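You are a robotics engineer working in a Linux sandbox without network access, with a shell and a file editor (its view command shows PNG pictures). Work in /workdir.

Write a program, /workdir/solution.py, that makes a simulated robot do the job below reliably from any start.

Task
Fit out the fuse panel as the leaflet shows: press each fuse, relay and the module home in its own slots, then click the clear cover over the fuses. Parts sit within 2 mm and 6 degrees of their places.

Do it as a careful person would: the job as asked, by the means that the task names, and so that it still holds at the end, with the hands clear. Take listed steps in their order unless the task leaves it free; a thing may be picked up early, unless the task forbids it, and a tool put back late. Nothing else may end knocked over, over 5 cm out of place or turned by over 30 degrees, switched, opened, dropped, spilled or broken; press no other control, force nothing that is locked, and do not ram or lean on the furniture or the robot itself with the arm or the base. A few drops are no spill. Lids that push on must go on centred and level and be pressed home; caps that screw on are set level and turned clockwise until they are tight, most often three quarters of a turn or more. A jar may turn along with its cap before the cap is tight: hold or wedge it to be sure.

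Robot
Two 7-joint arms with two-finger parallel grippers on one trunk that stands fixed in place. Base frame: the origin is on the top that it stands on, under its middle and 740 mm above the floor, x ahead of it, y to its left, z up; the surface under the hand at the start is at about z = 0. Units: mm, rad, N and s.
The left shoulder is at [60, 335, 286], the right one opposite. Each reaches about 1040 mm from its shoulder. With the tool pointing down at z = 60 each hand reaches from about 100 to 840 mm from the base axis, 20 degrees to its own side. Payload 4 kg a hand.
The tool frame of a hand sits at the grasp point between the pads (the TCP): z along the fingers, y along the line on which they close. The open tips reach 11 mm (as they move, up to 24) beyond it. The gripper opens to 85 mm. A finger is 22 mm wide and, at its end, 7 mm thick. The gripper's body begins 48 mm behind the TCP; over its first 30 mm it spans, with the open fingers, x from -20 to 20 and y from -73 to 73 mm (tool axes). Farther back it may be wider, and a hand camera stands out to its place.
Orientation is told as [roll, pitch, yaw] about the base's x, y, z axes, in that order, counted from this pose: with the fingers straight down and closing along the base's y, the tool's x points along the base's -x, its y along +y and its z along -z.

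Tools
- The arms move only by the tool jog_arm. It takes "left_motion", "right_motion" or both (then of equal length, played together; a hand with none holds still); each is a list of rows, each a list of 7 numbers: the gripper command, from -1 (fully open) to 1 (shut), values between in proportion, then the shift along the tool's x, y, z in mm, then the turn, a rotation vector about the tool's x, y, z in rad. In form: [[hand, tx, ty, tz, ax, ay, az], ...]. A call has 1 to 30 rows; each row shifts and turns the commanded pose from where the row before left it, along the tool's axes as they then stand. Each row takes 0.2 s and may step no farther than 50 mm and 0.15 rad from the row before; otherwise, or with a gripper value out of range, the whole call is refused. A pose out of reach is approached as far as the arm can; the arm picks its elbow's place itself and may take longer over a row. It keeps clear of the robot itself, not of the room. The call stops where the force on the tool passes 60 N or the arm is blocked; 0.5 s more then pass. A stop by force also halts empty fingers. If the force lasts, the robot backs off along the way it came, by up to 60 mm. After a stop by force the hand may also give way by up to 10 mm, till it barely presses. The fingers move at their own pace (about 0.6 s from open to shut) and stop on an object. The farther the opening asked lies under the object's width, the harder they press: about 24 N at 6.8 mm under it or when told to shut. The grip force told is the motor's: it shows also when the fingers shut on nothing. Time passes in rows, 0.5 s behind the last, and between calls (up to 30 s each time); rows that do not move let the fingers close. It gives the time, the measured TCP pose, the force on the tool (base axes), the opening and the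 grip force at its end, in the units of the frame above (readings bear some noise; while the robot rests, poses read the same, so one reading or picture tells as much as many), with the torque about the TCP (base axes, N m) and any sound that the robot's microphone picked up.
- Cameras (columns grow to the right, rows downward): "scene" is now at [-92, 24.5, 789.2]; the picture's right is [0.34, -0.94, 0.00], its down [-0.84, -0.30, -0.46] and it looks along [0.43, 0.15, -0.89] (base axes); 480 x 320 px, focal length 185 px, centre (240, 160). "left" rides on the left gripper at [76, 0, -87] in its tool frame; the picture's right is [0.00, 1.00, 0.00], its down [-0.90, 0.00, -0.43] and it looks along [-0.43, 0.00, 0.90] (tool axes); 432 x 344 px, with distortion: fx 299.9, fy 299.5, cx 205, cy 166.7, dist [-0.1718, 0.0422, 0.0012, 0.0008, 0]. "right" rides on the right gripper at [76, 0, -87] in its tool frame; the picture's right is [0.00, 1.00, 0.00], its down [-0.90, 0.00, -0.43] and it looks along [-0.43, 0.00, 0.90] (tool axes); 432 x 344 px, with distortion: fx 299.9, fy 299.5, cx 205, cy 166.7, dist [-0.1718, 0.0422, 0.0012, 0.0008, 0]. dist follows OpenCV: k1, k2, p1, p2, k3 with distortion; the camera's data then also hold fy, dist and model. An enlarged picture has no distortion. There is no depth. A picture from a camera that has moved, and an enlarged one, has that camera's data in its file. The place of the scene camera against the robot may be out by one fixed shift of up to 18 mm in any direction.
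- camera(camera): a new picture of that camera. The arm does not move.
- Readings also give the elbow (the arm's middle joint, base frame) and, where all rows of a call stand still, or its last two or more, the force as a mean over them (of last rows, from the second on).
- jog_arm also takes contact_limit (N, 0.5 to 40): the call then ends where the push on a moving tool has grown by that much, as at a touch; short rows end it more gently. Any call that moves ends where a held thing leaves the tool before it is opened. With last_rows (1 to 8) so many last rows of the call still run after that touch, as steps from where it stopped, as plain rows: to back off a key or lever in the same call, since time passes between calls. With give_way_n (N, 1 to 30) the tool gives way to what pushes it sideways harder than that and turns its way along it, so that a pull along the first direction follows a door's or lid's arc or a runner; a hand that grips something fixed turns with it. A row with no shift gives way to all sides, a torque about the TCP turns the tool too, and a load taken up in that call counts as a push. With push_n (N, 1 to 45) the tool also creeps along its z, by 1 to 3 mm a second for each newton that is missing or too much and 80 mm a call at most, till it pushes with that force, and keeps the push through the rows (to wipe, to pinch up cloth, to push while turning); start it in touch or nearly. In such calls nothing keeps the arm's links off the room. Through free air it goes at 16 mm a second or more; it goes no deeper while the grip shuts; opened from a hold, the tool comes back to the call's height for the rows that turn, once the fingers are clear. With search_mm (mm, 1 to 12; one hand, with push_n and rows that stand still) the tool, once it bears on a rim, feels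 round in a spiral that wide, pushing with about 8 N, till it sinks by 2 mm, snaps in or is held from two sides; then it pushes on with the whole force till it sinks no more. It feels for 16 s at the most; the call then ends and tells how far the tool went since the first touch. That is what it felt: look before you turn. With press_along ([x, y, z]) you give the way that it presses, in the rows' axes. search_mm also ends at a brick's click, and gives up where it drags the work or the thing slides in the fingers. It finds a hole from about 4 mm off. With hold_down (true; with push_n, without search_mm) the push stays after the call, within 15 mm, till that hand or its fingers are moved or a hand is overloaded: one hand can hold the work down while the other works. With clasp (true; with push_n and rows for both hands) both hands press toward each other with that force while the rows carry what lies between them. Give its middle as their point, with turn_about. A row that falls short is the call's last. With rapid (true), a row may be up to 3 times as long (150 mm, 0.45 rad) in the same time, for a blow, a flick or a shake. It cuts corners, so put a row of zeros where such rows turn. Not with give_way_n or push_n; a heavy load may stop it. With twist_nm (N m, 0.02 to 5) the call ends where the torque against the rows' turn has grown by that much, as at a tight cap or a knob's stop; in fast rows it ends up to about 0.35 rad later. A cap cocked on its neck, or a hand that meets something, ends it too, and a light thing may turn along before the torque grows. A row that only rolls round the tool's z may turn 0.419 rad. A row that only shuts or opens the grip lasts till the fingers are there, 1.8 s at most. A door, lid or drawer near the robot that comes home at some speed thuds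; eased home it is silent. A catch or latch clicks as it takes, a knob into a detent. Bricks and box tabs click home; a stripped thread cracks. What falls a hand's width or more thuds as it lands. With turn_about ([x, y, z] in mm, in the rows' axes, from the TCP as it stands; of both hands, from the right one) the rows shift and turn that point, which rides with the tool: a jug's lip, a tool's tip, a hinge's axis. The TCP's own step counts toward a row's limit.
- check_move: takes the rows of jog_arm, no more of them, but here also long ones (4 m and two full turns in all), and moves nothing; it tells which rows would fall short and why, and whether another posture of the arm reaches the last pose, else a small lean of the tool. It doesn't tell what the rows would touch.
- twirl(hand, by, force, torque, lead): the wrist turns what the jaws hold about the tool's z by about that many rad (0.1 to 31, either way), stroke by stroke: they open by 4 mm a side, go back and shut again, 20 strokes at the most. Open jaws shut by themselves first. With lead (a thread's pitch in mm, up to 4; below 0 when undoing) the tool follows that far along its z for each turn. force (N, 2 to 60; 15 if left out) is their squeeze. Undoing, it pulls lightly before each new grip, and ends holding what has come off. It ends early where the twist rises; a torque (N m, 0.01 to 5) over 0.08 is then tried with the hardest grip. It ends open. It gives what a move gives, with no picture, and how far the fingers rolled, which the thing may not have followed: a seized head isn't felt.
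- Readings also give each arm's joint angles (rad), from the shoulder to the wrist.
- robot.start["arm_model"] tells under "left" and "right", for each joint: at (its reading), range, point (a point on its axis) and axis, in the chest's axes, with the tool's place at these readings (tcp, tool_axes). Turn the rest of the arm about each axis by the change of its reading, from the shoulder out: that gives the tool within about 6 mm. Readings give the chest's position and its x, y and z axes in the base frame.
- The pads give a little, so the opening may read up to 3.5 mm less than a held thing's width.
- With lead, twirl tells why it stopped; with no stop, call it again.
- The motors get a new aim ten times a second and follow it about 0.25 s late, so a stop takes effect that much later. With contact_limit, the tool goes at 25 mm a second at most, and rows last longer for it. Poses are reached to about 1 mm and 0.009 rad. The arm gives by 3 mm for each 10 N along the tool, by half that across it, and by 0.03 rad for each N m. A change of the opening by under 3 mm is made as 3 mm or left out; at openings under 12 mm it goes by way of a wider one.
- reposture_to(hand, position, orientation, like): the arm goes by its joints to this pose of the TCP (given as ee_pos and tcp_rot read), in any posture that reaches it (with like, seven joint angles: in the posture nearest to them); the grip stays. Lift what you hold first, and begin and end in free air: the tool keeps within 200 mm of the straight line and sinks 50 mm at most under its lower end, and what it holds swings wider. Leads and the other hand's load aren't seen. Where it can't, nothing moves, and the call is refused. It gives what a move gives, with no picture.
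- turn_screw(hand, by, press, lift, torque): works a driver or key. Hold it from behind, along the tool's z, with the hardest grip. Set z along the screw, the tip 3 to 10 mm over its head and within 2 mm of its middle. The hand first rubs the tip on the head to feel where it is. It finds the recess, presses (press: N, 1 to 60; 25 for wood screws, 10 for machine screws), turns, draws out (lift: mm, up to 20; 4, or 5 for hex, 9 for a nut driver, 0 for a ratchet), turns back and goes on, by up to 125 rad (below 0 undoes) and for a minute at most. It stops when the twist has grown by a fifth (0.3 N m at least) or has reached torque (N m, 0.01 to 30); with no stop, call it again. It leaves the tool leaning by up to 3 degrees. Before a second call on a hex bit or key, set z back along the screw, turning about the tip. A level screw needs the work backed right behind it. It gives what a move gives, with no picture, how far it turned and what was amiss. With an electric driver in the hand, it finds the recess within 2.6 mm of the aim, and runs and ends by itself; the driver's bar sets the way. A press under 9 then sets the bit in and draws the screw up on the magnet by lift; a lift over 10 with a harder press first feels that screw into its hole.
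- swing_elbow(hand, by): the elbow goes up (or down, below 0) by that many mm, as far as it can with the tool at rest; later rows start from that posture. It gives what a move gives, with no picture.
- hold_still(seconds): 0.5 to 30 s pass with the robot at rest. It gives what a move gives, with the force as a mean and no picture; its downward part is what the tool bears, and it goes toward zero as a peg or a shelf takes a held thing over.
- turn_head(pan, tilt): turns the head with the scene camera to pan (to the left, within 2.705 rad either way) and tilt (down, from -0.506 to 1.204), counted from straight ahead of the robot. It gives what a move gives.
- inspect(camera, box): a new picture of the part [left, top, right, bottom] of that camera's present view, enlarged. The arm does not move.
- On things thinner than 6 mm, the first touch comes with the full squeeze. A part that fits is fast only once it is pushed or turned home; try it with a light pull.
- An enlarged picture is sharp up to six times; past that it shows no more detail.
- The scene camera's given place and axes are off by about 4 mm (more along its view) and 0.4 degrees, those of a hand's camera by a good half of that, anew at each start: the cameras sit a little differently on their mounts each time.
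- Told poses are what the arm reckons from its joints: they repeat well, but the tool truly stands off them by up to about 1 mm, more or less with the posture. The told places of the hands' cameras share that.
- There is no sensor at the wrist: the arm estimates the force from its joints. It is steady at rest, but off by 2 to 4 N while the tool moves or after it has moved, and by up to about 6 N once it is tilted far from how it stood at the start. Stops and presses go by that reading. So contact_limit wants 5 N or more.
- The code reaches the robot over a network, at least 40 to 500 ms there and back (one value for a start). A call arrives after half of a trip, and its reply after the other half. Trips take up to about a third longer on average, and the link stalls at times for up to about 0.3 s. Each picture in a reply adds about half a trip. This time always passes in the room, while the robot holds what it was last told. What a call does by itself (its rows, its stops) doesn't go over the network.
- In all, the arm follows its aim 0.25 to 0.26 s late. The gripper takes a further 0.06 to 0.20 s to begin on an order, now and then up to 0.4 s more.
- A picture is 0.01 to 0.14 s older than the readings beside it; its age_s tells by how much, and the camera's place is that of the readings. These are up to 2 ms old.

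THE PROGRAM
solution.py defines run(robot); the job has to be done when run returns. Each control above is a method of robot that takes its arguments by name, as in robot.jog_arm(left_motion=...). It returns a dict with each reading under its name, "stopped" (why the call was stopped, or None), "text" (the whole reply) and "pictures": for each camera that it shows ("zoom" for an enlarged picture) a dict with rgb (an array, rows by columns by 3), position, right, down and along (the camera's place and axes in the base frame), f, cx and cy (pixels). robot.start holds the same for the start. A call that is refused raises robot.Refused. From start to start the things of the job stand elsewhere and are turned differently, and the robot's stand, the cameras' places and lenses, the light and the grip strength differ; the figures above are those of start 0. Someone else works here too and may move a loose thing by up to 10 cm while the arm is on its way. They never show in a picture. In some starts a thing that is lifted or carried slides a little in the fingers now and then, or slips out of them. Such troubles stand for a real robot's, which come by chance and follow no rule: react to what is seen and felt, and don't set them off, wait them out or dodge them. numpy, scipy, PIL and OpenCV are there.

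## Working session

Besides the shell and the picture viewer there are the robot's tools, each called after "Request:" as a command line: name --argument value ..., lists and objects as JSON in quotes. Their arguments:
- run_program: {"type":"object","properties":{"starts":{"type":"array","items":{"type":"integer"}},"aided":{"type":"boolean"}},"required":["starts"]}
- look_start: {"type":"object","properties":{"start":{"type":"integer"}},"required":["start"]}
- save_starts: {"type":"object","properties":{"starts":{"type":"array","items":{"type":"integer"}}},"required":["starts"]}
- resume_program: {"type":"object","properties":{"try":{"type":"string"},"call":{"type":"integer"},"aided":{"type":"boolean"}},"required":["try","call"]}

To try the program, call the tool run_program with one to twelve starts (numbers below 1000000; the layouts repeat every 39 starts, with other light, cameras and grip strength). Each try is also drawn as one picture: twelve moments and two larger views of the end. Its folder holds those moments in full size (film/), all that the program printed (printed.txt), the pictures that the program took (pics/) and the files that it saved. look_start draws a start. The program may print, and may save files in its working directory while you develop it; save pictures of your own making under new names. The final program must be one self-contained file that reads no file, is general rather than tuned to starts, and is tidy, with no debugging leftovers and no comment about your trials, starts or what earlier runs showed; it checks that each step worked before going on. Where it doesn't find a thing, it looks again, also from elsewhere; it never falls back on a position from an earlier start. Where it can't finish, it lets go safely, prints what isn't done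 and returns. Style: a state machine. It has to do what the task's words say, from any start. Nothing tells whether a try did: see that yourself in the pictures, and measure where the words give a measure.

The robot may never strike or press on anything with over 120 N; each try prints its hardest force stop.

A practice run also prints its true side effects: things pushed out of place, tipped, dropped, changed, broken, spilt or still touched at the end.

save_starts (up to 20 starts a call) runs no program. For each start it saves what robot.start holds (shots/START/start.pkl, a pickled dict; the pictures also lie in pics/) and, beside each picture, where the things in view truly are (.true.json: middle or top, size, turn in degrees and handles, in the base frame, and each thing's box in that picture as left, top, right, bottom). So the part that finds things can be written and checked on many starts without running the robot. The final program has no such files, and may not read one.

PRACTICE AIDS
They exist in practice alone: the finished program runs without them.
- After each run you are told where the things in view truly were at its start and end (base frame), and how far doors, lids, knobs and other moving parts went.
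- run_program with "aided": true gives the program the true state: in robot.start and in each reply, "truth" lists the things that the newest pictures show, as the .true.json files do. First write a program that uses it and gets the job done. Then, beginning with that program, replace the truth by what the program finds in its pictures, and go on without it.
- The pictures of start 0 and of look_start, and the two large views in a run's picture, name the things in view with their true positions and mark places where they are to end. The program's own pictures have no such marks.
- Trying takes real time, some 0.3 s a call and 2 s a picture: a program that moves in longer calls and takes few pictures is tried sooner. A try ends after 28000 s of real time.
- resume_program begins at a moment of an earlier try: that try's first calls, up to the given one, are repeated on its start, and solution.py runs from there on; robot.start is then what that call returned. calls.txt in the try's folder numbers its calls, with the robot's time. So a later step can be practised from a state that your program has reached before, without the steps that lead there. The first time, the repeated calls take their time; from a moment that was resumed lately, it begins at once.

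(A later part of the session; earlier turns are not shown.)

```bash
cd /workdir && cat src/70_grasp.py src/80_job.py
```

```text
# -------------------------------------------------------------------------------------------------- choosing a grasp

PLUG, OFFER, FETCH, DRAG = "plug", "offer", "fetch", "drag"
TIP_TRIM, LEAST_CLEARANCE = 2.0, 1.2
MOST_LEAN = 0.85
PLUG_LEANS = (0, 0.25, -0.25, 0.4, -0.4)


class Grasp:
    """A way to take a part: to plug it in as it is held, to offer it to the other hand, or only to fetch it."""

    def __init__(self, purpose, tool, width, handle, back, cost):
        self.purpose, self.tool, self.width, self.cost = purpose, tool, width, cost
        self.handle, self.back, self.opening = handle, back, 0.0
        self.off_centre = np.zeros(3)

    @property
    def share(self):
        """How much of the piece that is gripped lies between the pads."""
        inside = apply(inverse(self.tool), self.handle)
        return ((np.abs(inside[:, 0]) < PAD_HALF - 0.3) & (inside[:, 2] < tip_depth(self.width) - 1)).mean()

    def vantage(self, kind):
        """The tool's pose for the last look before the fingers go down."""
        return self.tool @ shift(z=-28 - kind.radius / 3)

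    def fit_in(self, thing, obstacles):
        """Draws the hand back and narrows it till it touches nothing else; tells whether a hold is left."""
        if self.purpose == DRAG:
            return clearance(whole_hand_shape(0), self.tool, obstacles) >= LEAST_CLEARANCE
        while self.share >= 0.22:
            room = clearance(whole_hand_shape(round(self.width), TIP_TRIM), self.tool, obstacles)
            for play in (12, 7, 4.5) if room >= LEAST_CLEARANCE else ():
                room = clearance(whole_hand_shape(round(self.width + play), TIP_TRIM), self.tool,
                                 obstacles + [(thing.kind.shape, thing.pose)])
                if room >= LEAST_CLEARANCE:
                    self.opening = self.width + play
                    return True
            self.tool = pose(self.back * np.clip(LEAST_CLEARANCE + 0.05 - room, 0.3, 2)) @ self.tool
        return False


def grasps_of(thing):
    """All the ways to take a part, whatever stands round it."""
    kind, where = thing.kind, thing.pose
    upright = where[2, 2] > 0.8
    if kind is FLASHER and abs(where[2, 2]) < 0.7:
        where = where @ turn(Z, heading_of(where[2, :2]))
    size = RIB_SIZE if kind is COVER and upright else kind.size
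    centre = Z * (kind.height - size[2] / 2)
    axes, found = where[:3, :3].T, []
    for closing, facing in itertools.product(range(3), (1, -1)):
        down = max({0, 1, 2} - {closing}, key=lambda index: abs(axes[index, 2]))
        side = 3 - closing - down
        contacts = kind.reach * (closing == 2)
        width = size[closing] + contacts
        if abs(axes[closing, 2]) > 0.5 or width > 70:
            continue
        square = frame(apply(where, centre - Z * contacts / 2), facing * axes[side],
                       -np.sign(axes[down, 2]) * axes[down])
        depth, handle = min(size[down] / 2 + 1.5, 9), apply(where, centre + CELLS * size)
        if kind is FLASHER and side == 2:
            handle = apply(square, CELLS * (kind.height, kind.size[0], 4) + 2.5 * Z)
        leans = (0, 0.3, -0.3, 0.6, -0.55, 0.8, 1.1) + (-0.75,) * (kind is COVER)
        ways = [(FETCH, along * size[side], depth, lean, 5 + 2 * abs(along) + 6 * (contacts > 0) + width / 50)
                for along in ((0, 0.5, -0.5, 0.9, -0.9) if kind is FUSE else (0, 0.3, -0.3)) for lean in leans]
        any_side = kind in (RELAY, FLASHER)
        if upright and (closing == 0 or any_side):
            ways += [(PLUG, 0, kind.plug_cover - size[2] / 2 + 3 * abs(lean), lean, 0) for lean in PLUG_LEANS]
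        if side == 2 and facing == -1 and kind is not COVER and (closing == 1 or any_side):
            along = kind.height / 2 - kind.pick_cover + PAD_HALF
            ways += [(OFFER, along, depth, lean, 1) for lean in ((0,) if kind is FUSE else (0, 0.2, -0.2))]
        for purpose, along, depth, lean, cost in ways:
            tool = square @ shift(along, 0, depth) @ fingertip(width, lean)
            if tool[2, 2] < (-0.4 if purpose == FETCH else -0.7):
                awry = laying_down(kind, inverse(tool) @ where)[1] if purpose == FETCH else 0
                cost += 3 * abs(lean) + 2 * (lean < -0.5 or lean > 0.7) + 5 * awry
                if kind is COVER and not upright or kind is MODULE and purpose == PLUG:
                    handle = apply(square @ shift(along), CELLS * (30, width, size[down]))
                    cost += 8 * awry
                found.append(Grasp(purpose, tool, width, handle, -square[:3, 2], cost))
    return found


def socket_grasps(panel):
    """The ways to take a fuse by its ends with the fingertips on the panel, however it leans in the socket."""
    mouth, width = panel @ pose(WIDE_SOCKET), FUSE.size[1]
    handle = apply(mouth, 3 * (CELLS + Z))
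    return [Grasp(FETCH, mouth @ frame(-0.7 * Z, side, -Z) @ shift(along) @ fingertip(width, 0), width, handle, Z, cost)
            for side in (X, -X) for along, cost in ((0, -3), (6, -2), (-6, -2))]


def drags_of(thing):
    """The ways to set the shut fingertips on a part, to drag it out of a tight place."""
    body = apply(thing.pose, thing.kind.centre + CELLS * thing.kind.size / 0.9)
    found = []
    for heading, lean, along in itertools.product(np.arange(12) * PI / 6, (0, 0.3, 0.6, 0.85, 1.1, -0.5), (0, 1, -1)):
        place = thing.place + along * (3.5 if lean else 9) * toward(heading)
        place[2] = body[length(body[:, :2] - place[:2]) < (6 if lean else 11), 2].max(initial=thing.place[2])
        tool = pointing_down(place, heading) @ fingertip(0, lean, 50)
        found.append(Grasp(DRAG, tool, 0, body, Z, 9 + abs(lean) + 3 * (lean > 0.7) + abs(along)))
        found[-1].off_centre = (place - thing.place) * bool(lean)
    return found


def laying_down(kind, held):
    """The turn of the tool, from pointing down, that brings a held part nearest to its usual resting pose, and the
    angle that is still missing then. The tool can't lean as far toward its camera as away from it, and leans farther
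    when it holds the cover high up: a cover that lay on its back then ends upright or at least on end."""
    ups = [Z] if kind is COVER else [X, -X] + [Y, -Y] * (kind is RELAY)
    if kind is FLASHER:
        ups = [side * unit((held[2, :3] + 1e-3 * held[0, :3]) * (1, 1, 0)) for side in (1, -1)]
    most = MOST_LEAN + 0.5 * (kind is COVER and held[2, 2] > 0 and apply(held, kind.centre)[2] > 25)
    options = []
    for side in ups:
        up = held[:3, :3] @ side
        angle, axis = np.arccos(np.clip(-up[2], -1, 1)), unit(np.cross(up, -Z) + 1e-6 * Y)
        lean = min(angle, most + 0.3 * min(axis[1], 0))
        options.append((axis * lean, angle - lean))
    return min(options, key=lambda option: option[1] + 0.1 * length(option[0]))


def pinched(kind, held):
    """The nearest pose in which a part sits square and centred between the pads."""
    across = held[1, :3]
    square = np.where(np.abs(across) == np.abs(across).max(), across, 0)
    if kind is FLASHER and not square[2]:
        square = across * (1, 1, 0)
    middle = apply(held, kind.shape.middle)
    return pose(middle * (1, 0, 1)) @ turn(np.cross(held[:3, :3] @ unit(square), Y), 1) @ pose(-middle) @ held


def plug_grip(kind, part, cover, closing, lean):
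    """The tool's pose with the fingers over the top `cover` mm of a part, closing as near along `closing` as the
    part's sides allow."""
    sides = {RELAY: (X, Y, -X, -Y), FLASHER: (closing @ part[:3, :3] * (1, 1, 0),)}.get(kind, (X, -X))
    side = max((part[:3, :3] @ unit(side) for side in sides), key=lambda side: side @ closing)
    square = frame(apply(part, Z * (kind.height - cover)), np.cross(side, -part[:3, 2]), -part[:3, 2])
    return square @ fingertip(kind.size[0], lean)


# ------------------------------------------------------------------------------------------------ the state machine

LAPS, ROUNDS_PER_LAP, SEARCHES_PER_LAP = 2, 24, 2
HIGH = 320
QUICK, THOROUGH, LENIENT = range(3)
TILES = sorted(itertools.product((-185, 0, 175), (-300, -100, 100, 300)), key=lambda tile: abs(tile[1] - 40))
OUTER_TILES = list(itertools.product((100, -130), (-500, 520)))


class Job:
    """Each state is a method that returns the next state. A state that finds its step gone wrong raises Setback."""

    def __init__(self, robot):
        self.robot, self.readings = robot, dict(robot.start)
        self.left, self.right = self.hands = [Hand(robot, self.readings, name) for name in ("left", "right")]
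        self.bench = Bench()
        self.rounds, self.vain_searches = collections.Counter(), collections.Counter()
        self.setbacks_in_a_row = 0
        self.failed_grasps, self.poor_views, self.false_finds = [], [], []
        self.step = self.thing = self.grasp = self.last_seen = None
        self.holder = self.held = self.own_fit = None
        self.plug_tries, self.right_ahead = 0, 0.0

    def run(self):
        state = self.prepare
        while state:
            log("--", state.__name__)
            try:
                state = state()
            except (Setback, self.robot.Refused) as setback:
                print(f"{self.step.name if self.step else 'setting up'}: {setback}")
                log("SETBACK", self.step and self.step.name, state.__name__, setback)
                self.setbacks_in_a_row += 1
                state = self.recover if self.setbacks_in_a_row < 8 else self.finish

    @property
    def kind(self):
        return self.step.kind

    @property
    def seat(self):
        return self.bench.seat(self.step)

    def other(self, hand):
        return self.right if hand is self.left else self.left

    # ------------------------------------------------------------------------------------------------ getting about

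    def way(self, hand, goal, *onward):
        """A clear route to a goal, if the arm can go it and on through the further poses."""
        bench, shape = self.bench, whole_hand_shape(round(hand.asked_opening, -1))
        laden = hand is self.holder and hand.is_holding

        def room(tool):
            return clearance(shape, tool, bench.tall_obstacles)

        def passes_over(tool):
            low = bench.low_obstacles(tool[:3, 3]) + [(BENCH_TOP, shift(z=20))]
            return min(clearance(shape, tool, low), clearance(self.kind.shape, tool @ self.held, low)) > 14

        if all(hand.spans(tool) for tool in (goal, *onward)):
            needed = min(20, room(hand.pose), room(goal)) - 2
            for height in (75, 95, 115) * laden + (145, 215) * (bench.sheet is not None) + (HIGH,):
                route = hand.route(goal, height)
                tools = subdivided(route[:-1], 30)
                if all(room(tool) > needed and (height > 120 or passes_over(tool)) for tool in tools):
                    if hand.reaches([*route, *onward]):
                        return route
                    log("unreached", height, vec(goal))
        return None

    def send(self, hand, goal):
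        route = self.way(hand, goal)
        if not route:
            self.park(hand)
            route = self.way(hand, goal)
        if not route:
            raise Setback(f"the {hand.name} hand has no way to where it is needed")
        hand.travel(route)

    def park(self, hand):
        if not hand.is_at(hand.rest):
            hand.travel(self.way(hand, hand.rest) or hand.route(hand.rest, HIGH))
            hand.untwist()

    def look_over(self, place, radius, turned=0.0):
        """Takes the handiest hand above a place and looks at it; None if no hand gets there."""
        options, obstacles = [], self.bench.tall_obstacles
        ground = place + rectangle(140, 140, 3)
        for hand, standoff, roll in itertools.product(self.hands, (50, -10, 120), np.arange(-3, 5) * PI / 4):
            heading = heading_of(place - hand.shoulder) + roll
            tool = pointing_down(place + standoff * toward(heading) + 200 * Z, heading)
            hidden = FEET.hides(ground, apply(tool, hand.mount[:3, 3])).sum()
            cost = (0.3 * abs(roll - turned) + 0.02 * abs(standoff - 50) + 0.5 * hidden
                    + apart(hand.pose, tool)[0] / 400)
            if hand.spans(tool, 10):
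                options.append((cost, hand, tool))
        for _, hand, tool in sorted(options, key=lambda option: option[0]):
            if clearance(whole_hand_shape(85), tool, obstacles) > 25:
                self.park(self.other(hand))
                hand.asked_opening = 85
                route = self.way(hand, tool)
                if route:
                    hand.travel(route)
                    return hand, hand.look(place, radius, obstacles)
        return None, None

    # ------------------------------------------------------------------------------------------------------ finding

    def prepare(self):
        for hand in self.hands:
            for heading in (0, 1.2, -1.2):
                hand.travel(hand.route(hand.rest @ turn(Z, heading), HIGH))
                if hand.calibrate():
                    break
            else:
                raise Setback(f"the {hand.name} camera does not make out its fingers")
            self.park(hand)
            log(hand.name, vec(inverse(CAMERA_MOUNT) @ hand.mount))
        return self.find_panel

    def scene_view(self, place=None, radius=None):
        picture = self.robot.camera(camera="scene")["pictures"]["scene"]
        view = View(picture, told_camera(picture))
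        if place is not None:
            picture = enlarged(self.robot, "scene", view.project(place), radius / view.pixel_size(place))
        return View(picture, told_camera(picture))

    def find_panel(self):
        """Finds the panel and its leaflet with the head's camera, and measures the panel with a hand's."""
        bench, spread = self.bench, (30, 30, 3, 0.005, 0.005, 0.1)
        for pan in (None, 0.0, 0.6, -0.6):
            if pan is not None:
                self.robot.turn_head(pan=pan, tilt=1.1)
            for place in panel_places(self.scene_view())[:3]:
                view = self.scene_view(place, 170)
                panel = search(PANEL, [view], [pose(place) @ turn(Z, angle) for angle in (0, 0.1, -0.1)], 45, spread)[0]
                note("scene panel", panel, view, PANEL)
                if panel.score < 0.35:
                    continue
                view = self.scene_view(apply(panel.pose, (340, 0, 130)), 380)
                guesses = [panel.pose @ shift(245, y) @ turn(Z, angle)
                           for y in (-90, 0, 90) for angle in (0, 0.1, -0.1)]
                sheet = search(SHEET, [view], guesses, 70, spread)[0]
                note("sheet", sheet, view, SHEET)
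                bench.panel, bench.sheet = panel.pose, sheet.pose
                _, view = self.look_over(panel.pose[:3, 3] * (1, 1, 0), 135)
                guess = pose(panel.pose[:3, 3] * (1, 1, 0)) @ turn(Z, heading_of(panel.pose[:3, 0]))
                close = search(PANEL, [view] if view else [], [guess], 30, (20, 20, 1, 0.003, 0.003, 0.05))[0]
                note("panel", close, view, PANEL)
                if close.score > 0.5 and sheet.score > 0.35:
                    bench.panel, bench.sheet = close.pose, pose((close.pose - panel.pose)[:3, 3]) @ sheet.pose
                    return self.survey
                for hand in self.hands:
                    self.park(hand)
                bench.panel = bench.sheet = None
        raise Setback("the panel and its leaflet are not to be seen")

    def missing(self, kind):
        """The colours of the parts of a kind that are still to be found."""
        wanted = collections.Counter(step.colour for step in LEAFLET if step.kind is kind)
        return wanted - collections.Counter(thing.colour for thing in self.bench.things if thing.kind is kind)

    def sweep(self, tile, care=QUICK, turned=0.0):
        """Looks over one tile of the bench and adds the parts that it shows to the known ones: those that are missing,
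        and any bigger one that has come to lie next to the present step's part."""
        bench, thorough = self.bench, care > QUICK
        hand, view = self.look_over(tile, 150, turned)
        if not hand:
            return
        share, sides = 0.4 if thorough else 1, 6 if care == LENIENT else 2
        sightings = [(spots(view, tile, 140, size, share * contrast, sides), size, kinds)
                     for size, contrast, kinds in SPOT_SIZES]
        for places, size, kinds in [(red_patches(view, tile, 140, share * 0.16), 60, (MODULE,)), *sightings]:
            looks = 0
            for place in places:
                colour = colour_at(view, place + CELLS * size / 3)
                next_to = self.last_seen is not None and length((place - self.last_seen)[:2]) < 70
                likely = [kind for kind in kinds if next_to and kind is not FUSE or colour in self.missing(kind)
                          or self.missing(kind) and (thorough or kind in (FUSE, MODULE))]
                outside = SURROUNDINGS.clearance(apply(inverse(bench.panel), [place]))[0] < -2
                if likely and looks < 12 and not outside and not bench.explains(place, colour, view.eye, thorough):
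                    looks += 1
                    self.identify(hand, place, likely, care)

    def identify(self, hand, place, kinds, care):
        """Takes a close look at a spot, and notes the part that it turns out to be."""
        bench = self.bench
        doubted = [thing for thing in bench.loose if thing.covers(place, apply(hand.pose, hand.mount[:3, 3]))]
        view = hand.look(place, max(kind.radius for kind in kinds) * 1.3 + 8, bench.obstacles(place, *doubted))
        best = None
        for odd in (False, True)[:1 + (care > QUICK or FUSE in kinds)]:
            for kind in kinds:
                for footing in bench.footings(kind, view, place):
                    fit = recognise(kind, view, footing, odd)
                    if not best or fit.merit > best[1].merit + 0.05 * odd:
                        best = kind, fit
            if best[1].score > 0.72:
                break
        kind, fit = best
        thing = Thing(kind, colour_of(view, kind, fit.pose), bench.settled(kind, fit.pose, view.eye))
        if self.believes(thing, fit, view, care):
            bench.loose = [known for known in bench.loose
                           if known.kind is not kind or length(known.place - thing.place) > kind.radius / 2] + [thing]

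    def believes(self, thing, fit, view, care):
        """Whether a fit shows a part that is new. Its contacts, or its contrast to all round it, make that sure;
        the shaded walls of the holders' pockets and of the panel's sockets look much like fuses. The flasher's can
        mirrors its surroundings, so its outline has to do."""
        bench, kind = self.bench, thing.kind
        plain = standing_out(view, kind, fit.pose)
        vividness = np.percentile(colours_at(view, apply(fit.pose, kind.centre + CELLS * kind.size))[1], 90)
        if kind is FUSE:
            keyed = fit.score > 0.66 and fit.key_score > 0.75 or bench.in_socket(thing) and vividness > 0.17
        else:
            keyed = fit.key_score > 0.5 and (plain > 0.02 or kind is not COVER)
        sure = keyed or fit.merit + min(plain, 0.5) > 1.25
        like_fixture = kind is FUSE and (thing.colour in ("red", "orange") or bench.in_socket(thing))
        likely = (plain > 0.1 and (not like_fixture or care == LENIENT and vividness > 0.28)
                  or kind is FLASHER and fit.score > 0.8)
        known = bench.explains(thing.place, thing.colour, view.eye, sure)
        in_glare = thing.colour == "white" or thing.colour not in colours_of(kind) and fit.score > 0.75
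        if in_glare and care > QUICK and kind is self.kind and fit.key_score > 0.5:
            thing.colour, likely = self.step.colour, True
        misses = sum(false.kind is kind and length(false.place - thing.place) < 6 for false in self.false_finds)
        in_fixture = kind is COVER and clearance(kind.shape, thing.pose, [(FIXTURE, bench.panel)]) < -5
        least = 0.55 if kind is FUSE or thing.colour in self.missing(kind) else 0.7 if keyed else 0.8
        good = (fit.score > least and (sure and (misses < 2 or care == LENIENT) or likely and not misses)
                and thing.colour in colours_of(kind) and not known and not in_fixture)
        note(f"{'FOUND' if good else 'no'} {NAMES[kind]} {thing.colour} {np.round(LAST, 2)} p={plain:.2f} {thing.place.round()}", fit, view, kind.shape)
        return good

    def survey(self):
        for tile in TILES:
            if any(self.missing(step.kind) for step in LEAFLET):
                self.sweep(apply(self.bench.panel, (*tile, 0)))
        return self.choose

    def look_round(self):
        self.sweep(self.last_seen * (1, 1, 0))
        return self.choose

    def wanted(self):
        """The known loose parts that suit the present step."""
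        return [thing for thing in self.bench.loose if thing.suits(self.step)]

    def seek(self):
        """Looks for the present step's part, from where it was last seen outward, and then more closely."""
        tiles = [apply(self.bench.panel, (*tile, 0)) for tile in TILES + OUTER_TILES]
        if self.last_seen is not None:
            tiles = sorted([self.last_seen * (1, 1, 0), *tiles], key=lambda tile: length(tile - self.last_seen))
        near = [(tile, care, 0) for care in (QUICK, THOROUGH) for tile in tiles[:2] if self.last_seen is not None]
        passes = ((QUICK, 0), (THOROUGH, PI / 2), (LENIENT, -PI / 2))
        for tile, care, turned in near + [(tile, care, turned) for care, turned in passes for tile in tiles]:
            self.sweep(tile, care, turned + self.vain_searches[self.step] * PI / 4)
            if self.wanted():
                return self.approach
        self.vain_searches[self.step] += 1
        raise Setback("the part is nowhere to be seen")

    def choose(self):
        """Takes up the first open step of the leaflet. One that keeps failing gets a second lap after the others.
        The cover comes last, and goes on only over a full set of fuses."""
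        laps = {step: max(self.rounds[step] // ROUNDS_PER_LAP, self.vain_searches[step] // SEARCHES_PER_LAP)
                for step in self.bench.open_steps}
        fuses_in = all(step.kind is not FUSE for step in laps)
        steps = [step for step in laps if laps[step] < LAPS and (fuses_in or step.kind is not COVER)]
        if not steps:
            return self.finish
        first = min(steps, key=lambda step: (step.kind is COVER, laps[step]))
        if first is not self.step:
            self.step, self.last_seen, self.failed_grasps, self.poor_views = first, None, [], []
        log("=====", self.step.name)
        self.rounds[self.step] += 1
        self.thing = self.holder = None
        self.plug_tries = self.setbacks_in_a_row = 0
        return self.approach if self.wanted() else self.seek
```

```bash
cd /workdir && cat src/85_pick.py src/90_plug.py
```

```text
    # ------------------------------------------------------------------------------------------------------ picking

    def seatings(self, hand, held):
        """The part's poses in its seat that the hand reaches while holding it so, the handiest first."""
        seats = [self.seat @ flip for flip in self.kind.flips]
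        seats = [seat for seat in seats
                 if all(hand.spans(shift(z=height) @ seat @ inverse(held), 4) for height in (0, self.kind.reach + 45))]
        return sorted(seats, key=lambda seat: abs(hand.bearings(seat @ inverse(held))[3]))

    def can_plug(self, hand):
        grips = [plug_grip(self.kind, np.eye(4), self.kind.plug_cover, X, lean) for lean in PLUG_LEANS]
        return any(self.seatings(hand, inverse(grip)) for grip in grips)

    def plug_lean(self, taker, held):
        """The least lean of the taker's grip with which it reaches the seat, for a part that the giver holds so."""
        for lean in PLUG_LEANS:
            grip = plug_grip(self.kind, held, self.kind.plug_cover, -taker.side * Z, lean)
            seats = self.seatings(taker, inverse(grip) @ held)
            if seats and (not lean or abs(taker.bearings(seats[0] @ inverse(held) @ grip)[3]) < 2.4):
                return lean
        return None

    def effort(self, hand, grasp, thing):
        """What it takes a hand to carry a grasp through to its purpose; None if it can't."""
        held = inverse(grasp.tool) @ thing.pose
        if not hand.spans(grasp.tool) or grasp.purpose == PLUG and not self.seatings(hand, held):
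            return None
        lean = self.plug_lean(self.other(hand), held) if grasp.purpose == OFFER else 0
        if lean is None:
            return None
        hidden = self.bench.hidden_share(thing, apply(grasp.vantage(thing.kind), hand.mount[:3, 3]))
        poor_views = sum(np.dot(apart(grasp.tool, tool), (1, 40)) < 50 for tool in self.poor_views)
        return grasp.cost + hand.strain(grasp.tool) ** 2 + 4 * abs(lean) + 8 * max(hidden - 0.3, 0) + 3 * poor_views

    def go_for(self, things, purposes):
        """Chooses a grasp for one of the parts and goes to just above it; tells whether there is one."""
        options = [(self.effort(hand, grasp, thing), hand, grasp, thing) for thing in things
                   for grasp in self.bench.grasps(thing) if grasp.purpose in purposes for hand in self.hands]
        options = [option for option in options if option[0] is not None]
        for _, hand, grasp, thing in sorted(options, key=lambda option: option[0]):
            if not grasp.fit_in(thing, self.bench.obstacles(thing.place, thing)):
                continue
            if any(np.dot(apart(grasp.tool, tool), (1, 20)) < 5 for tool in self.failed_grasps):
                continue
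            self.park(self.other(hand))
            hand.asked_opening = min(85, max(grasp.opening + 14, 40))
            route = self.way(hand, grasp.tool @ shift(z=-70), grasp.tool)
            if route:
                self.thing, self.grasp, self.holder, self.last_seen = thing, grasp, hand, thing.place
                log("grasp", hand.name, grasp.purpose, grasp.cost, grasp.width, grasp.opening, grasp.share)
                hand.travel(route)
                return True
        return False

    def approach(self):
        return self.pick if self.go_for(self.wanted(), (PLUG, OFFER, FETCH, DRAG)) else self.make_room

    def make_room(self):
        """Takes a neighbour away from a part that is hemmed in. Meanwhile the neighbour's step is the present one."""
        present, hemmed = self.step, self.wanted()[0]
        for neighbour in self.bench.neighbours(hemmed):
            self.step = next((step for step in self.bench.open_steps if neighbour.suits(step)), None)
            if self.step and self.go_for([neighbour], (FETCH, DRAG)):
                return self.pick
        self.step, self.thing, self.last_seen, self.failed_grasps = present, hemmed, hemmed.place, []
        raise Setback("there is no way to take the part")

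    def look_closely(self, hand, thing):
        """Measures a loose part anew; tells whether it lies about as it was thought to."""
        kind, before = thing.kind, thing.pose
        view = hand.look(apply(before, kind.shape.middle), kind.radius + 10, self.bench.obstacles(thing.place, thing))
        tilt = 0.04 if np.abs(before[2, :3]).max() > 0.99 else 0.2
        fit = search(kind.shape, [view], rolled(kind, before), 7, (3, 3, 2, tilt, tilt, 0.1))[0]
        if fit.score < 0.7:
            fit = max([fit] + [recognise(kind, view, footing, odd) for odd in (False, True)
                               for footing in self.bench.footings(kind, view, thing.place)], key=lambda fit: fit.merit)
        note("above", fit, view, kind.shape, before)
        colourless = kind is FUSE and fit.key_score < 0.7 and colour_of(view, kind, fit.pose) == "grey"
        self.poor_views += [self.grasp.tool] * bool(fit.score < 0.6 or colourless)
        if fit.score < 0.45 or colourless:
            self.false_finds.append(thing)
            raise Setback("the part is no longer there")
        thing.pose = self.bench.settled(kind, fit.pose, view.eye)
        return apart(thing.pose, before, kind.centre)[0] < 9 and thing.pose[:3, 2] @ before[:3, 2] > 0.95

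    def pick(self):
        thing, hand, planned = self.thing, self.holder, self.grasp
        if hand.move(planned.vantage(thing.kind), pace=5, contact_limit=8):
            self.failed_grasps.append(planned.tool)
            raise Setback("the hand met something")
        as_thought = self.look_closely(hand, thing)
        alike = [grasp for grasp in self.bench.grasps(thing)
                 if (grasp.purpose, grasp.width) == (planned.purpose, planned.width)]
        grasp = min(alike, key=lambda grasp: np.dot(apart(grasp.tool, planned.tool), (1, 40)), default=None)
        if not as_thought or not grasp or not grasp.fit_in(thing, self.bench.obstacles(thing.place, thing)):
            hand.move(hand.pose @ shift(z=-30))
            return self.choose if as_thought else self.look_round
        earlier, self.failed_grasps = self.failed_grasps, self.failed_grasps + [planned.tool, grasp.tool]
        hand.grip(grasp.opening)
        hand.move(grasp.tool @ shift(z=-28))
        hand.move(grasp.tool @ shift(z=-6), pace=4, contact_limit=8)
        if grasp.purpose == DRAG:
            self.grasp = grasp
            return self.drag
        if apart(hand.pose, grasp.tool)[0] < 8:
            hand.move(grasp.tool, pace=2, contact_limit=8)
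        if apart(hand.pose, grasp.tool)[0] > (6.5 if earlier else 2.5):
            raise Setback("the fingers met something")
        hand.grip(0)
        log("width", hand.opening, hand.force, self.readings[hand.name + "_finger_force"], vec(inverse(grasp.tool) @ hand.pose)[:3], hand.joints)
        if not max(grasp.width - 3.5, 2.5) < hand.opening < grasp.width + 2:
            self.false_finds += [thing] * (hand.opening < 2.5)
            hand.grip(grasp.opening)
            raise Setback("the fingers did not shut on the part")
        self.held = pinched(thing.kind, inverse(hand.pose) @ thing.pose)
        self.bench.loose.remove(thing)
        self.thing, self.failed_grasps = None, earlier
        if hand.move(shift(z=15) @ hand.pose, shift(z=15) @ hand.pose @ shift(z=-35), pace=10) or not hand.is_holding:
            raise Setback("the part did not come up with the hand")
        return {PLUG: self.show, OFFER: self.hand_over, FETCH: self.put_down}[grasp.purpose]

    def drag(self):
        """Presses lightly on the part with the fingertips and draws it into the open."""
        thing, hand, tool = self.thing, self.holder, self.grasp.tool
        obstacles = self.bench.tall_obstacles + self.bench.low_obstacles(thing.place, thing, within=300)
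        for way in self.bench.ways_out(thing, self.grasp.off_centre):
            tools = subdivided([tool, pose(way) @ tool], 5)
            if hand.spans(tools[-1]) and all(clearance(whole_hand_shape(0), on, obstacles) > 0.8 for on in tools):
                log("drag", way)
                hand.move(shift(z=-4) @ tool, pace=2, contact_limit=5)
                hand.jog([np.zeros(6)] * 3 + rows_through(subdivided([tool, tools[-1]], 3)), push_n=8,
                         press_along=[float(value) for value in -tool[2, :3]])
                hand.move(shift(z=45) @ hand.pose, pace=10)
                self.bench.loose.remove(thing)
                self.bench.tight_places.append(thing.place)
                self.last_seen = thing.place + way
                return self.look_round
        raise Setback("there is no room to drag the part")

    def put_down(self):
        """Lays the held part on a free piece of bench, where it can be taken in a better way."""
        hand, kind = self.holder, self.kind
        self.park(self.other(hand))
        fit = self.fit_in_hand([self.own_view()], self.held)
        self.held = fit.pose if fit.score > 0.5 else self.held
        lean, _ = laying_down(kind, self.held)
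        outline = np.vstack([apply(self.held, kind.shape.corners), hand.shape.corners])
        keeps_on = self.rounds[self.step] < 3 and self.can_plug(hand if kind is COVER else self.other(hand))
        places = self.bench.free_places([hand] if keeps_on else self.hands)
        for share, place, roll in itertools.product((1, 0.6, 0), places[:40:4], (0, 1, -1, 2, -2, 3)):
            tool = pointing_down((0, 0, 0), heading_of(place - hand.shoulder) + roll) @ turn(lean, share)
            middle = apply(tool @ self.held, kind.centre)
            tool = pose(place - (*middle[:2], apply(tool, outline)[:, 2].min())) @ tool
            room = clearance(whole_hand_shape(round(hand.opening + 10)), shift(z=8) @ tool, self.bench.obstacles(place))
            route = room > 3 and self.way(hand, shift(z=40) @ tool, tool)
            if route:
                hand.travel(route)
                if hand.move(shift(z=8) @ tool, pace=5, contact_limit=8):
                    hand.move(shift(z=45) @ tool, pace=10)
                    self.bench.taken_places.append(place)
                    return self.put_down
                hand.move(shift(z=-1) @ tool, pace=2, contact_limit=5)
                hand.grip(min(85, hand.opening + 12))
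                hand.move(hand.pose @ shift(z=-45), pace=10)
                self.last_seen = place
                return self.look_round
        raise Setback("there is no free place for the part")

    # ------------------------------------------------------------------------------------------------- handing over

    def own_view(self):
        return self.holder.look_in_hand(apply(self.held, self.kind.shape.middle), self.kind.radius + 8)

    def fit_in_hand(self, views, guess):
        """The held part's pose in the tool's frame, also where it has slid or turned between the fingers."""
        kind, spread = self.kind, (3, 0.1, 3, 0.003, 0.2, 0.003)
        guess = pinched(kind, guess)
        fit = refine(kind.shape, views, guess, spread, 1.5)
        if fit.score < 0.7:
            middle = apply(guess, kind.shape.middle)
            sight = unit(middle - views[0].eye)
            guesses = [pinched(kind, pose(middle + sight * depth) @ turn(Y, angle) @ pose(-middle) @ guess)
                       for angle in np.arange(-4, 5) * 0.13 for depth in (-4, 0, 4)]
            fits = search(kind.shape, views, guesses, 10, (3, 0.5, 3, 0.003, 0.2, 0.003), sight, keep=4)
            fit = max(fit, refine(kind.shape, views, pinched(kind, fits[0].pose), spread, 1.0),
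                      key=lambda fit: fit.merit)
        return fit

    def measure_held(self, views):
        """Takes the held part's pose, and the turn that its contacts show, from views in the holder's frame."""
        kind, fit = self.kind, self.fit_in_hand(views, self.held)
        if len(kind.rolls) > 1:
            fits = [refine(kind.shape, views, guess, (1, 0.1, 1, 0.003, 0.03, 0.003), 1.5)
                    for guess in rolled(kind, fit.pose)]
            log("rolls", np.array([f.key_score for f in fits]))
            fit = max(fits, key=lambda fit: fit.merit)
        colours = {colour_of(view, kind, fit.pose) for view in views[::-1]}
        note(f"held {self.holder.name} {'/'.join(map(str, colours))} {np.round(LAST, 2)}", fit, views[0], kind.shape, self.held)
        if fit.score < 0.4:
            raise Setback("the part can't be made out in the fingers")
        self.held = fit.pose
        if fit.score > 0.6 and colours & colours_of(kind) & HUES.keys() and self.step.colour not in colours:
            raise Setback("the part in the fingers has another colour")

    def watch_held(self, giver, taker):
        """Measures the held part with both cameras, once each has seen where the other hand's pads really are.
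        Returns the taker's pose in the giver's frame. How far the right hand stands ahead of where the left one
        reckons it to be is kept for the times when a big part hides the pads."""
        kind, lens = self.kind, inverse(giver.mount)
        middle = apply(self.holder.pose @ self.held, kind.shape.middle)
        tips = apply(taker.pose, Z * (tip_depth(taker.opening) - 8))
        from_giver = giver.look_in_hand(apply(inverse(giver.pose), (middle + tips) / 2),
                                        kind.radius + 8 + length(middle - tips) / 3)
        from_taker = taker.look_in_hand(apply(inverse(taker.pose), middle), kind.radius + 10)
        between = inverse(giver.pose) @ shift(giver.side * self.right_ahead) @ taker.pose
        part = [(kind.shape, lens @ (between if self.holder is taker else np.eye(4)) @ self.held)]
        view = from_giver.moved(lens, part)
        guesses = [shift(x, y) @ lens @ between for x in np.arange(-2, 3) * 2.2 for y in np.arange(-5, 6) * 0.8]
        fit = max((refine(taker.looks, [view], guess, (1.5, 1.5, 0.02, 0.001, 0.001, 0.002), 2.0, lens @ between)
                   for guess in guesses), key=lambda fit: fit.score)
        note("taker pads", fit, view, pad_shape(taker.opening), lens @ between)
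        if fit.score > 0.55:
            between = giver.mount @ fit.pose
            self.right_ahead = giver.side * (giver.pose @ between - taker.pose)[0, 3]
        if self.holder is giver:
            view = from_taker.moved(lens @ between, part)
            fit = refine(giver.looks, [view], lens, (0.2, 0.2, 1.5, 0.001, 0.001, 0.002), 2.0)
            note("giver pads", fit, view, pad_shape(giver.opening), lens)
            between = inverse(fit.pose) @ lens @ between if fit.score > 0.35 else between
        into = np.eye(4) if self.holder is giver else inverse(between)
        self.measure_held([from_giver.moved(into, [(taker.looks, into @ between)]),
                           from_taker.moved(into @ between, [(giver.looks, into)])])
        if self.holder is taker:
            self.own_fit = refine(kind.shape, [from_taker], self.held, (1, 0.1, 1, 0.003, 0.02, 0.003), 1.5)
            note(f"own ref c={self.own_fit.cross_score:.2f}", self.own_fit, from_taker, kind.shape, self.held)
        return between

    def offering_pose(self, giver):
        """The hands meet at a right angle, both leaning back a little, which keeps their wrists well bent."""
        place = apply(self.bench.panel, MEETING_PLACE + 14 * giver.side * Y)
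        return pose(place) @ turn(Y, 0.4) @ frame((0, 0, 0), (0, giver.side, -1), (0, -giver.side, -1))

    def hand_over(self):
        giver, kind = self.holder, self.kind
        taker = self.other(giver)
        closing, lean = giver.side * Z, self.plug_lean(taker, self.held) or 0
        askew = heading_of(plug_grip(kind, self.held, kind.plug_cover, closing, lean)[:3, 2])
        self.send(giver, self.offering_pose(giver) @ turn(Z, -askew))
        self.measure_held([self.own_view()])
        if abs(self.held[2, 2]) > 0.5:
            raise Setback("the part has turned in the fingers")
        most_cover = kind.plug_cover + 4 * abs(lean)
        grip = giver.pose @ plug_grip(kind, self.held, most_cover, closing, lean)
        taker.asked_opening = kind.size[0] + 20
        self.send(taker, grip @ shift(z=-90))
        taker.move(grip @ shift(z=-most_cover - 7), pace=20)
        log("meet", lean, giver.joints, taker.joints)
        between = self.watch_held(giver, taker)
        for cover in np.arange(most_cover, 0.75 * most_cover, -0.2):
            grip = plug_grip(kind, self.held, cover, closing, lean)
            if clearance(hand_shape(round(kind.size[0])), grip, [(giver.shape, np.eye(4))]) > 1.2:
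                break
        else:
            raise Setback("too little of the part stands out of the fingers")
        taker.asked_opening = kind.size[0] + 12
        taker.move(taker.pose @ inverse(between) @ grip, pace=4, contact_limit=8)
        taker.grip(0)
        log("taken", cover, taker.opening, taker.force, giver.force)
        if not taker.is_holding or not kind.size[0] - 3.5 < taker.opening < kind.size[0] + 2.5:
            raise Setback("the other hand did not shut on the part")
        giver.grip(giver.opening + 14)
        self.holder, self.held = taker, inverse(grip) @ self.held
        giver.asked_opening = min(85, giver.asked_opening + 20)
        giver.move(giver.pose @ shift(z=-32), pace=12)
        return self.measure

    def show(self):
        """Brings a part that is held by its top before the other hand's camera."""
        hand, kind = self.holder, self.kind
        watcher = self.other(hand)
        post = self.offering_pose(watcher)
        tips = post @ frame((kind.plug_cover - kind.height - 5, 0, 20), watcher.side * Y, X)
        self.send(hand, tips @ shift(z=-tip_depth(hand.opening)))
        watcher.asked_opening = 85
        self.send(watcher, post @ shift(z=-90))
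        watcher.move(post @ shift(z=-25 - kind.size[0] / 2), pace=20)
        return self.measure

    def measure(self):
        watcher = self.other(self.holder)
        if not self.holder.is_holding:
            raise Setback("the part has left the fingers")
        self.watch_held(watcher, self.holder)
        watcher.move(watcher.pose @ shift(z=-60))
        self.park(watcher)
        return self.plug

    # ----------------------------------------------------------------------------------------------------- plugging

    def refit_panel(self, hand):
        """Measures the panel with the plugging hand's camera. Where few slots show, fitted parts serve as marks."""
        bench, shape, marks = self.bench, panel_shape(), {FUSE: FUSE, COVER: RELAY}.get(self.kind)
        standing = [(thing.kind.shape, thing.pose) for thing in bench.loose]
        for step in bench.fitted:
            if step.kind is marks:
                shape.include(marks.shape, step.seat)
            else:
                standing.append((step.kind.shape, bench.seat(step)))
        view = hand.look(self.seat[:3, 3], 75 if self.kind in (MODULE, COVER) else 45,
                         [*standing, (self.kind.shape, hand.pose @ self.held)])
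        level = pose(bench.panel[:3, 3] * (1, 1, 0)) @ turn(Z, heading_of(bench.panel[:3, 0]))
        fit = max((refine(shape, [view], shift(x, y) @ bench.panel, (2, 2, 0.3, 0.002, 0.002, 0.005), 2.0, level)
                   for x, y in itertools.product((0, -2, 2, -4, 4), (0, -2, 2))), key=lambda fit: fit.merit)
        note("panel", fit, view, PANEL, bench.panel)
        if fit.score < 0.45:
            raise Setback("the panel is not where it was")
        bench.panel = fit.pose

    def has_slid(self):
        """Whether the part's edges have left the places where they were when it was measured."""
        view = self.own_view()
        fit = Fit(self.kind.shape, [view], self.own_fit.pose)
        note(f"own c={fit.cross_score:.2f}/{self.own_fit.cross_score:.2f}", fit, view, self.kind.shape, self.own_fit.pose)
        return fit.cross_score < 0.55 * self.own_fit.cross_score

    def plug(self):
        """Lines the part up over its seat and pushes it in."""
        hand, kind = self.holder, self.kind
        clear = kind.reach or BLOCK_TOP - PANEL_TOP + FUSE.height
        seats = self.seatings(hand, self.held)
        if not seats:
            raise Setback("the hand does not reach the seat with the part held so")
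        flip = inverse(self.seat) @ seats[0]

        def tool_at(height):
            return self.seat @ shift(z=height) @ flip @ inverse(self.held)

        self.plug_tries += 1
        self.send(hand, tool_at(clear + 25))
        for gap in (9, 2.5):
            if self.plug_tries < 3 and self.has_slid():
                hand.move(tool_at(clear + 25))
                return self.show
            self.refit_panel(hand)
            if hand.move(tool_at(clear + gap), pace=5, contact_limit=8):
                raise Setback("something is in the way over the seat")
        grip_depth = apply(inverse(self.held), hand.shape.corners)[:, 2].min()
        if grip_depth > kind.height - 2.5 or self.held[2, 2] > -0.8 or clearance(
                hand.shape, tool_at(1), self.bench.low_obstacles(self.seat[:3, 3])) < 0:
            raise Setback("the part sits badly in the fingers")
        hand.locate()
        log("off", vec(inverse(flip) @ inverse(self.seat) @ hand.pose @ self.held), kind.height - grip_depth, hand.joints)
        hand.heard = []
        hand.press(tool_at(0), kind.stall, (17, 21, 25))
        if not hand.snapped and not self.stands_in_seat():
            hand.move(shift(z=clear + 10) @ hand.pose, pace=5)
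            if self.plug_tries > 3 or not hand.is_holding:
                raise Setback("the part does not go into its slots")
            return self.show
        hand.grip(max(13, hand.opening + 5))
        hand.move(hand.pose @ shift(z=-kind.height - 6), pace=8)
        return self.press_home

    def stands_in_seat(self):
        """Whether the held part has gone so far into its slots that it will stay there by itself."""
        hand, kind = self.holder, self.kind
        view = self.own_view().moved(inverse(self.seat) @ hand.pose, [(PANEL, pose(-np.array(self.step.seat)))])
        now = inverse(self.seat) @ hand.pose @ self.held
        heading = turn(Z, round(heading_of(now[:3, 0]) / PI) * PI)
        fits = [refine(kind.shape, [view], shift(z=height) @ heading, (0.3, 0.3, 2, 0.02, 0.02, 0.01), 1.5)
                for height in np.arange(0, 13, 2.0)]
        fit = max(fits, key=lambda fit: fit.score)
        note("stands", fit, view, kind.shape)
        cocked = kind is COVER and fit.pose[2, 2] < np.cos(0.045)
        return fit.score > 0.5 and fit.pose[2, 3] < (1.5 if kind is FUSE else kind.stall + 2) and not cocked

    def press_home(self):
        """Presses on the part's top with shut fingers and feels whether it is all the way down. Till then it counts
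        as loose, so that it is taken out and plugged in anew after a setback."""
        hand, kind = self.holder, self.kind
        self.last_seen = self.seat[:3, 3]
        self.bench.loose.append(Thing(kind, self.step.colour, self.seat))
        top = pointing_down(apply(self.seat, Z * (kind.height - 0.8)), heading_of(hand.pose[:3, 0]))
        top = top @ fingertip(0, np.arcsin(hand.pose[2, 0]), 50)
        hand.move(shift(z=kind.stall + 6) @ top)
        hand.grip(0)
        hand.move(shift(z=-4) @ top, pace=2, contact_limit=5)
        height = hand.pose[2, 3] - top[2, 3]
        log("touch", height, hand.heard)
        if -2.5 < height < kind.stall + 4:
            hand.press(top, max(height, 0), (25, 32, 40))
            height = hand.pose[2, 3] - top[2, 3]
        hand.move(shift(z=30) @ top)
        log("pressed", height, hand.heard)
        if abs(height) > (2.5 if hand.snapped else 1.0):
            raise Setback("the part is not home")
        self.bench.loose.pop()
        self.bench.fitted.append(self.step)
        return self.choose

    # ------------------------------------------------------------------------------------------- when things go wrong

    def recover(self):
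        """Frees the hands; lays a held part down, and has a part that was lost or missed looked for anew."""
        if self.bench.panel is None or self.step is None:
            return self.survey if self.bench.panel is not None else self.prepare
        keeper = self.holder if self.holder and self.thing is None and self.holder.is_holding else None
        if self.holder and not keeper and self.thing is None and self.holder.asked_opening == 0:
            self.last_seen = self.holder.pose[:3, 3]
        for hand in self.hands:
            if hand is not keeper and not hand.is_at(hand.rest):
                hand.grip(max(hand.asked_opening, hand.opening + 6))
                hand.move(hand.pose @ shift(z=-45), pace=10)
        if self.thing in self.bench.loose:
            self.bench.loose.remove(self.thing)
        self.thing, self.holder = None, keeper
        if keeper and self.setbacks_in_a_row < 5:
            keeper.move(shift(z=25) @ keeper.pose, pace=10)
            return self.put_down
        if keeper:
            keeper.set_down()
            self.last_seen = keeper.pose[:3, 3]
        return self.choose

    def finish(self):
        """Lets go, takes the hands away and tells what is left undone."""
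        for hand in self.hands:
            try:
                if hand.is_holding:
                    hand.set_down()
                self.park(hand)
            except (Setback, self.robot.Refused) as setback:
                print(f"the {hand.name} hand could not be parked: {setback}")
        undone = [step.name for step in self.bench.open_steps]
        print("Not done: " + ", ".join(undone) if undone else "The fuse panel is fitted out.")
        log("END", undone, self.readings["time_s"], [(t["name"], t["centre"][2]) for t in self.robot.truth.values() if "cover" in t["name"]])


def run(robot):
    Job(robot).run()


NAMES = {FUSE: "fuse", RELAY: "relay", FLASHER: "flasher", MODULE: "module", COVER: "cover"}
```

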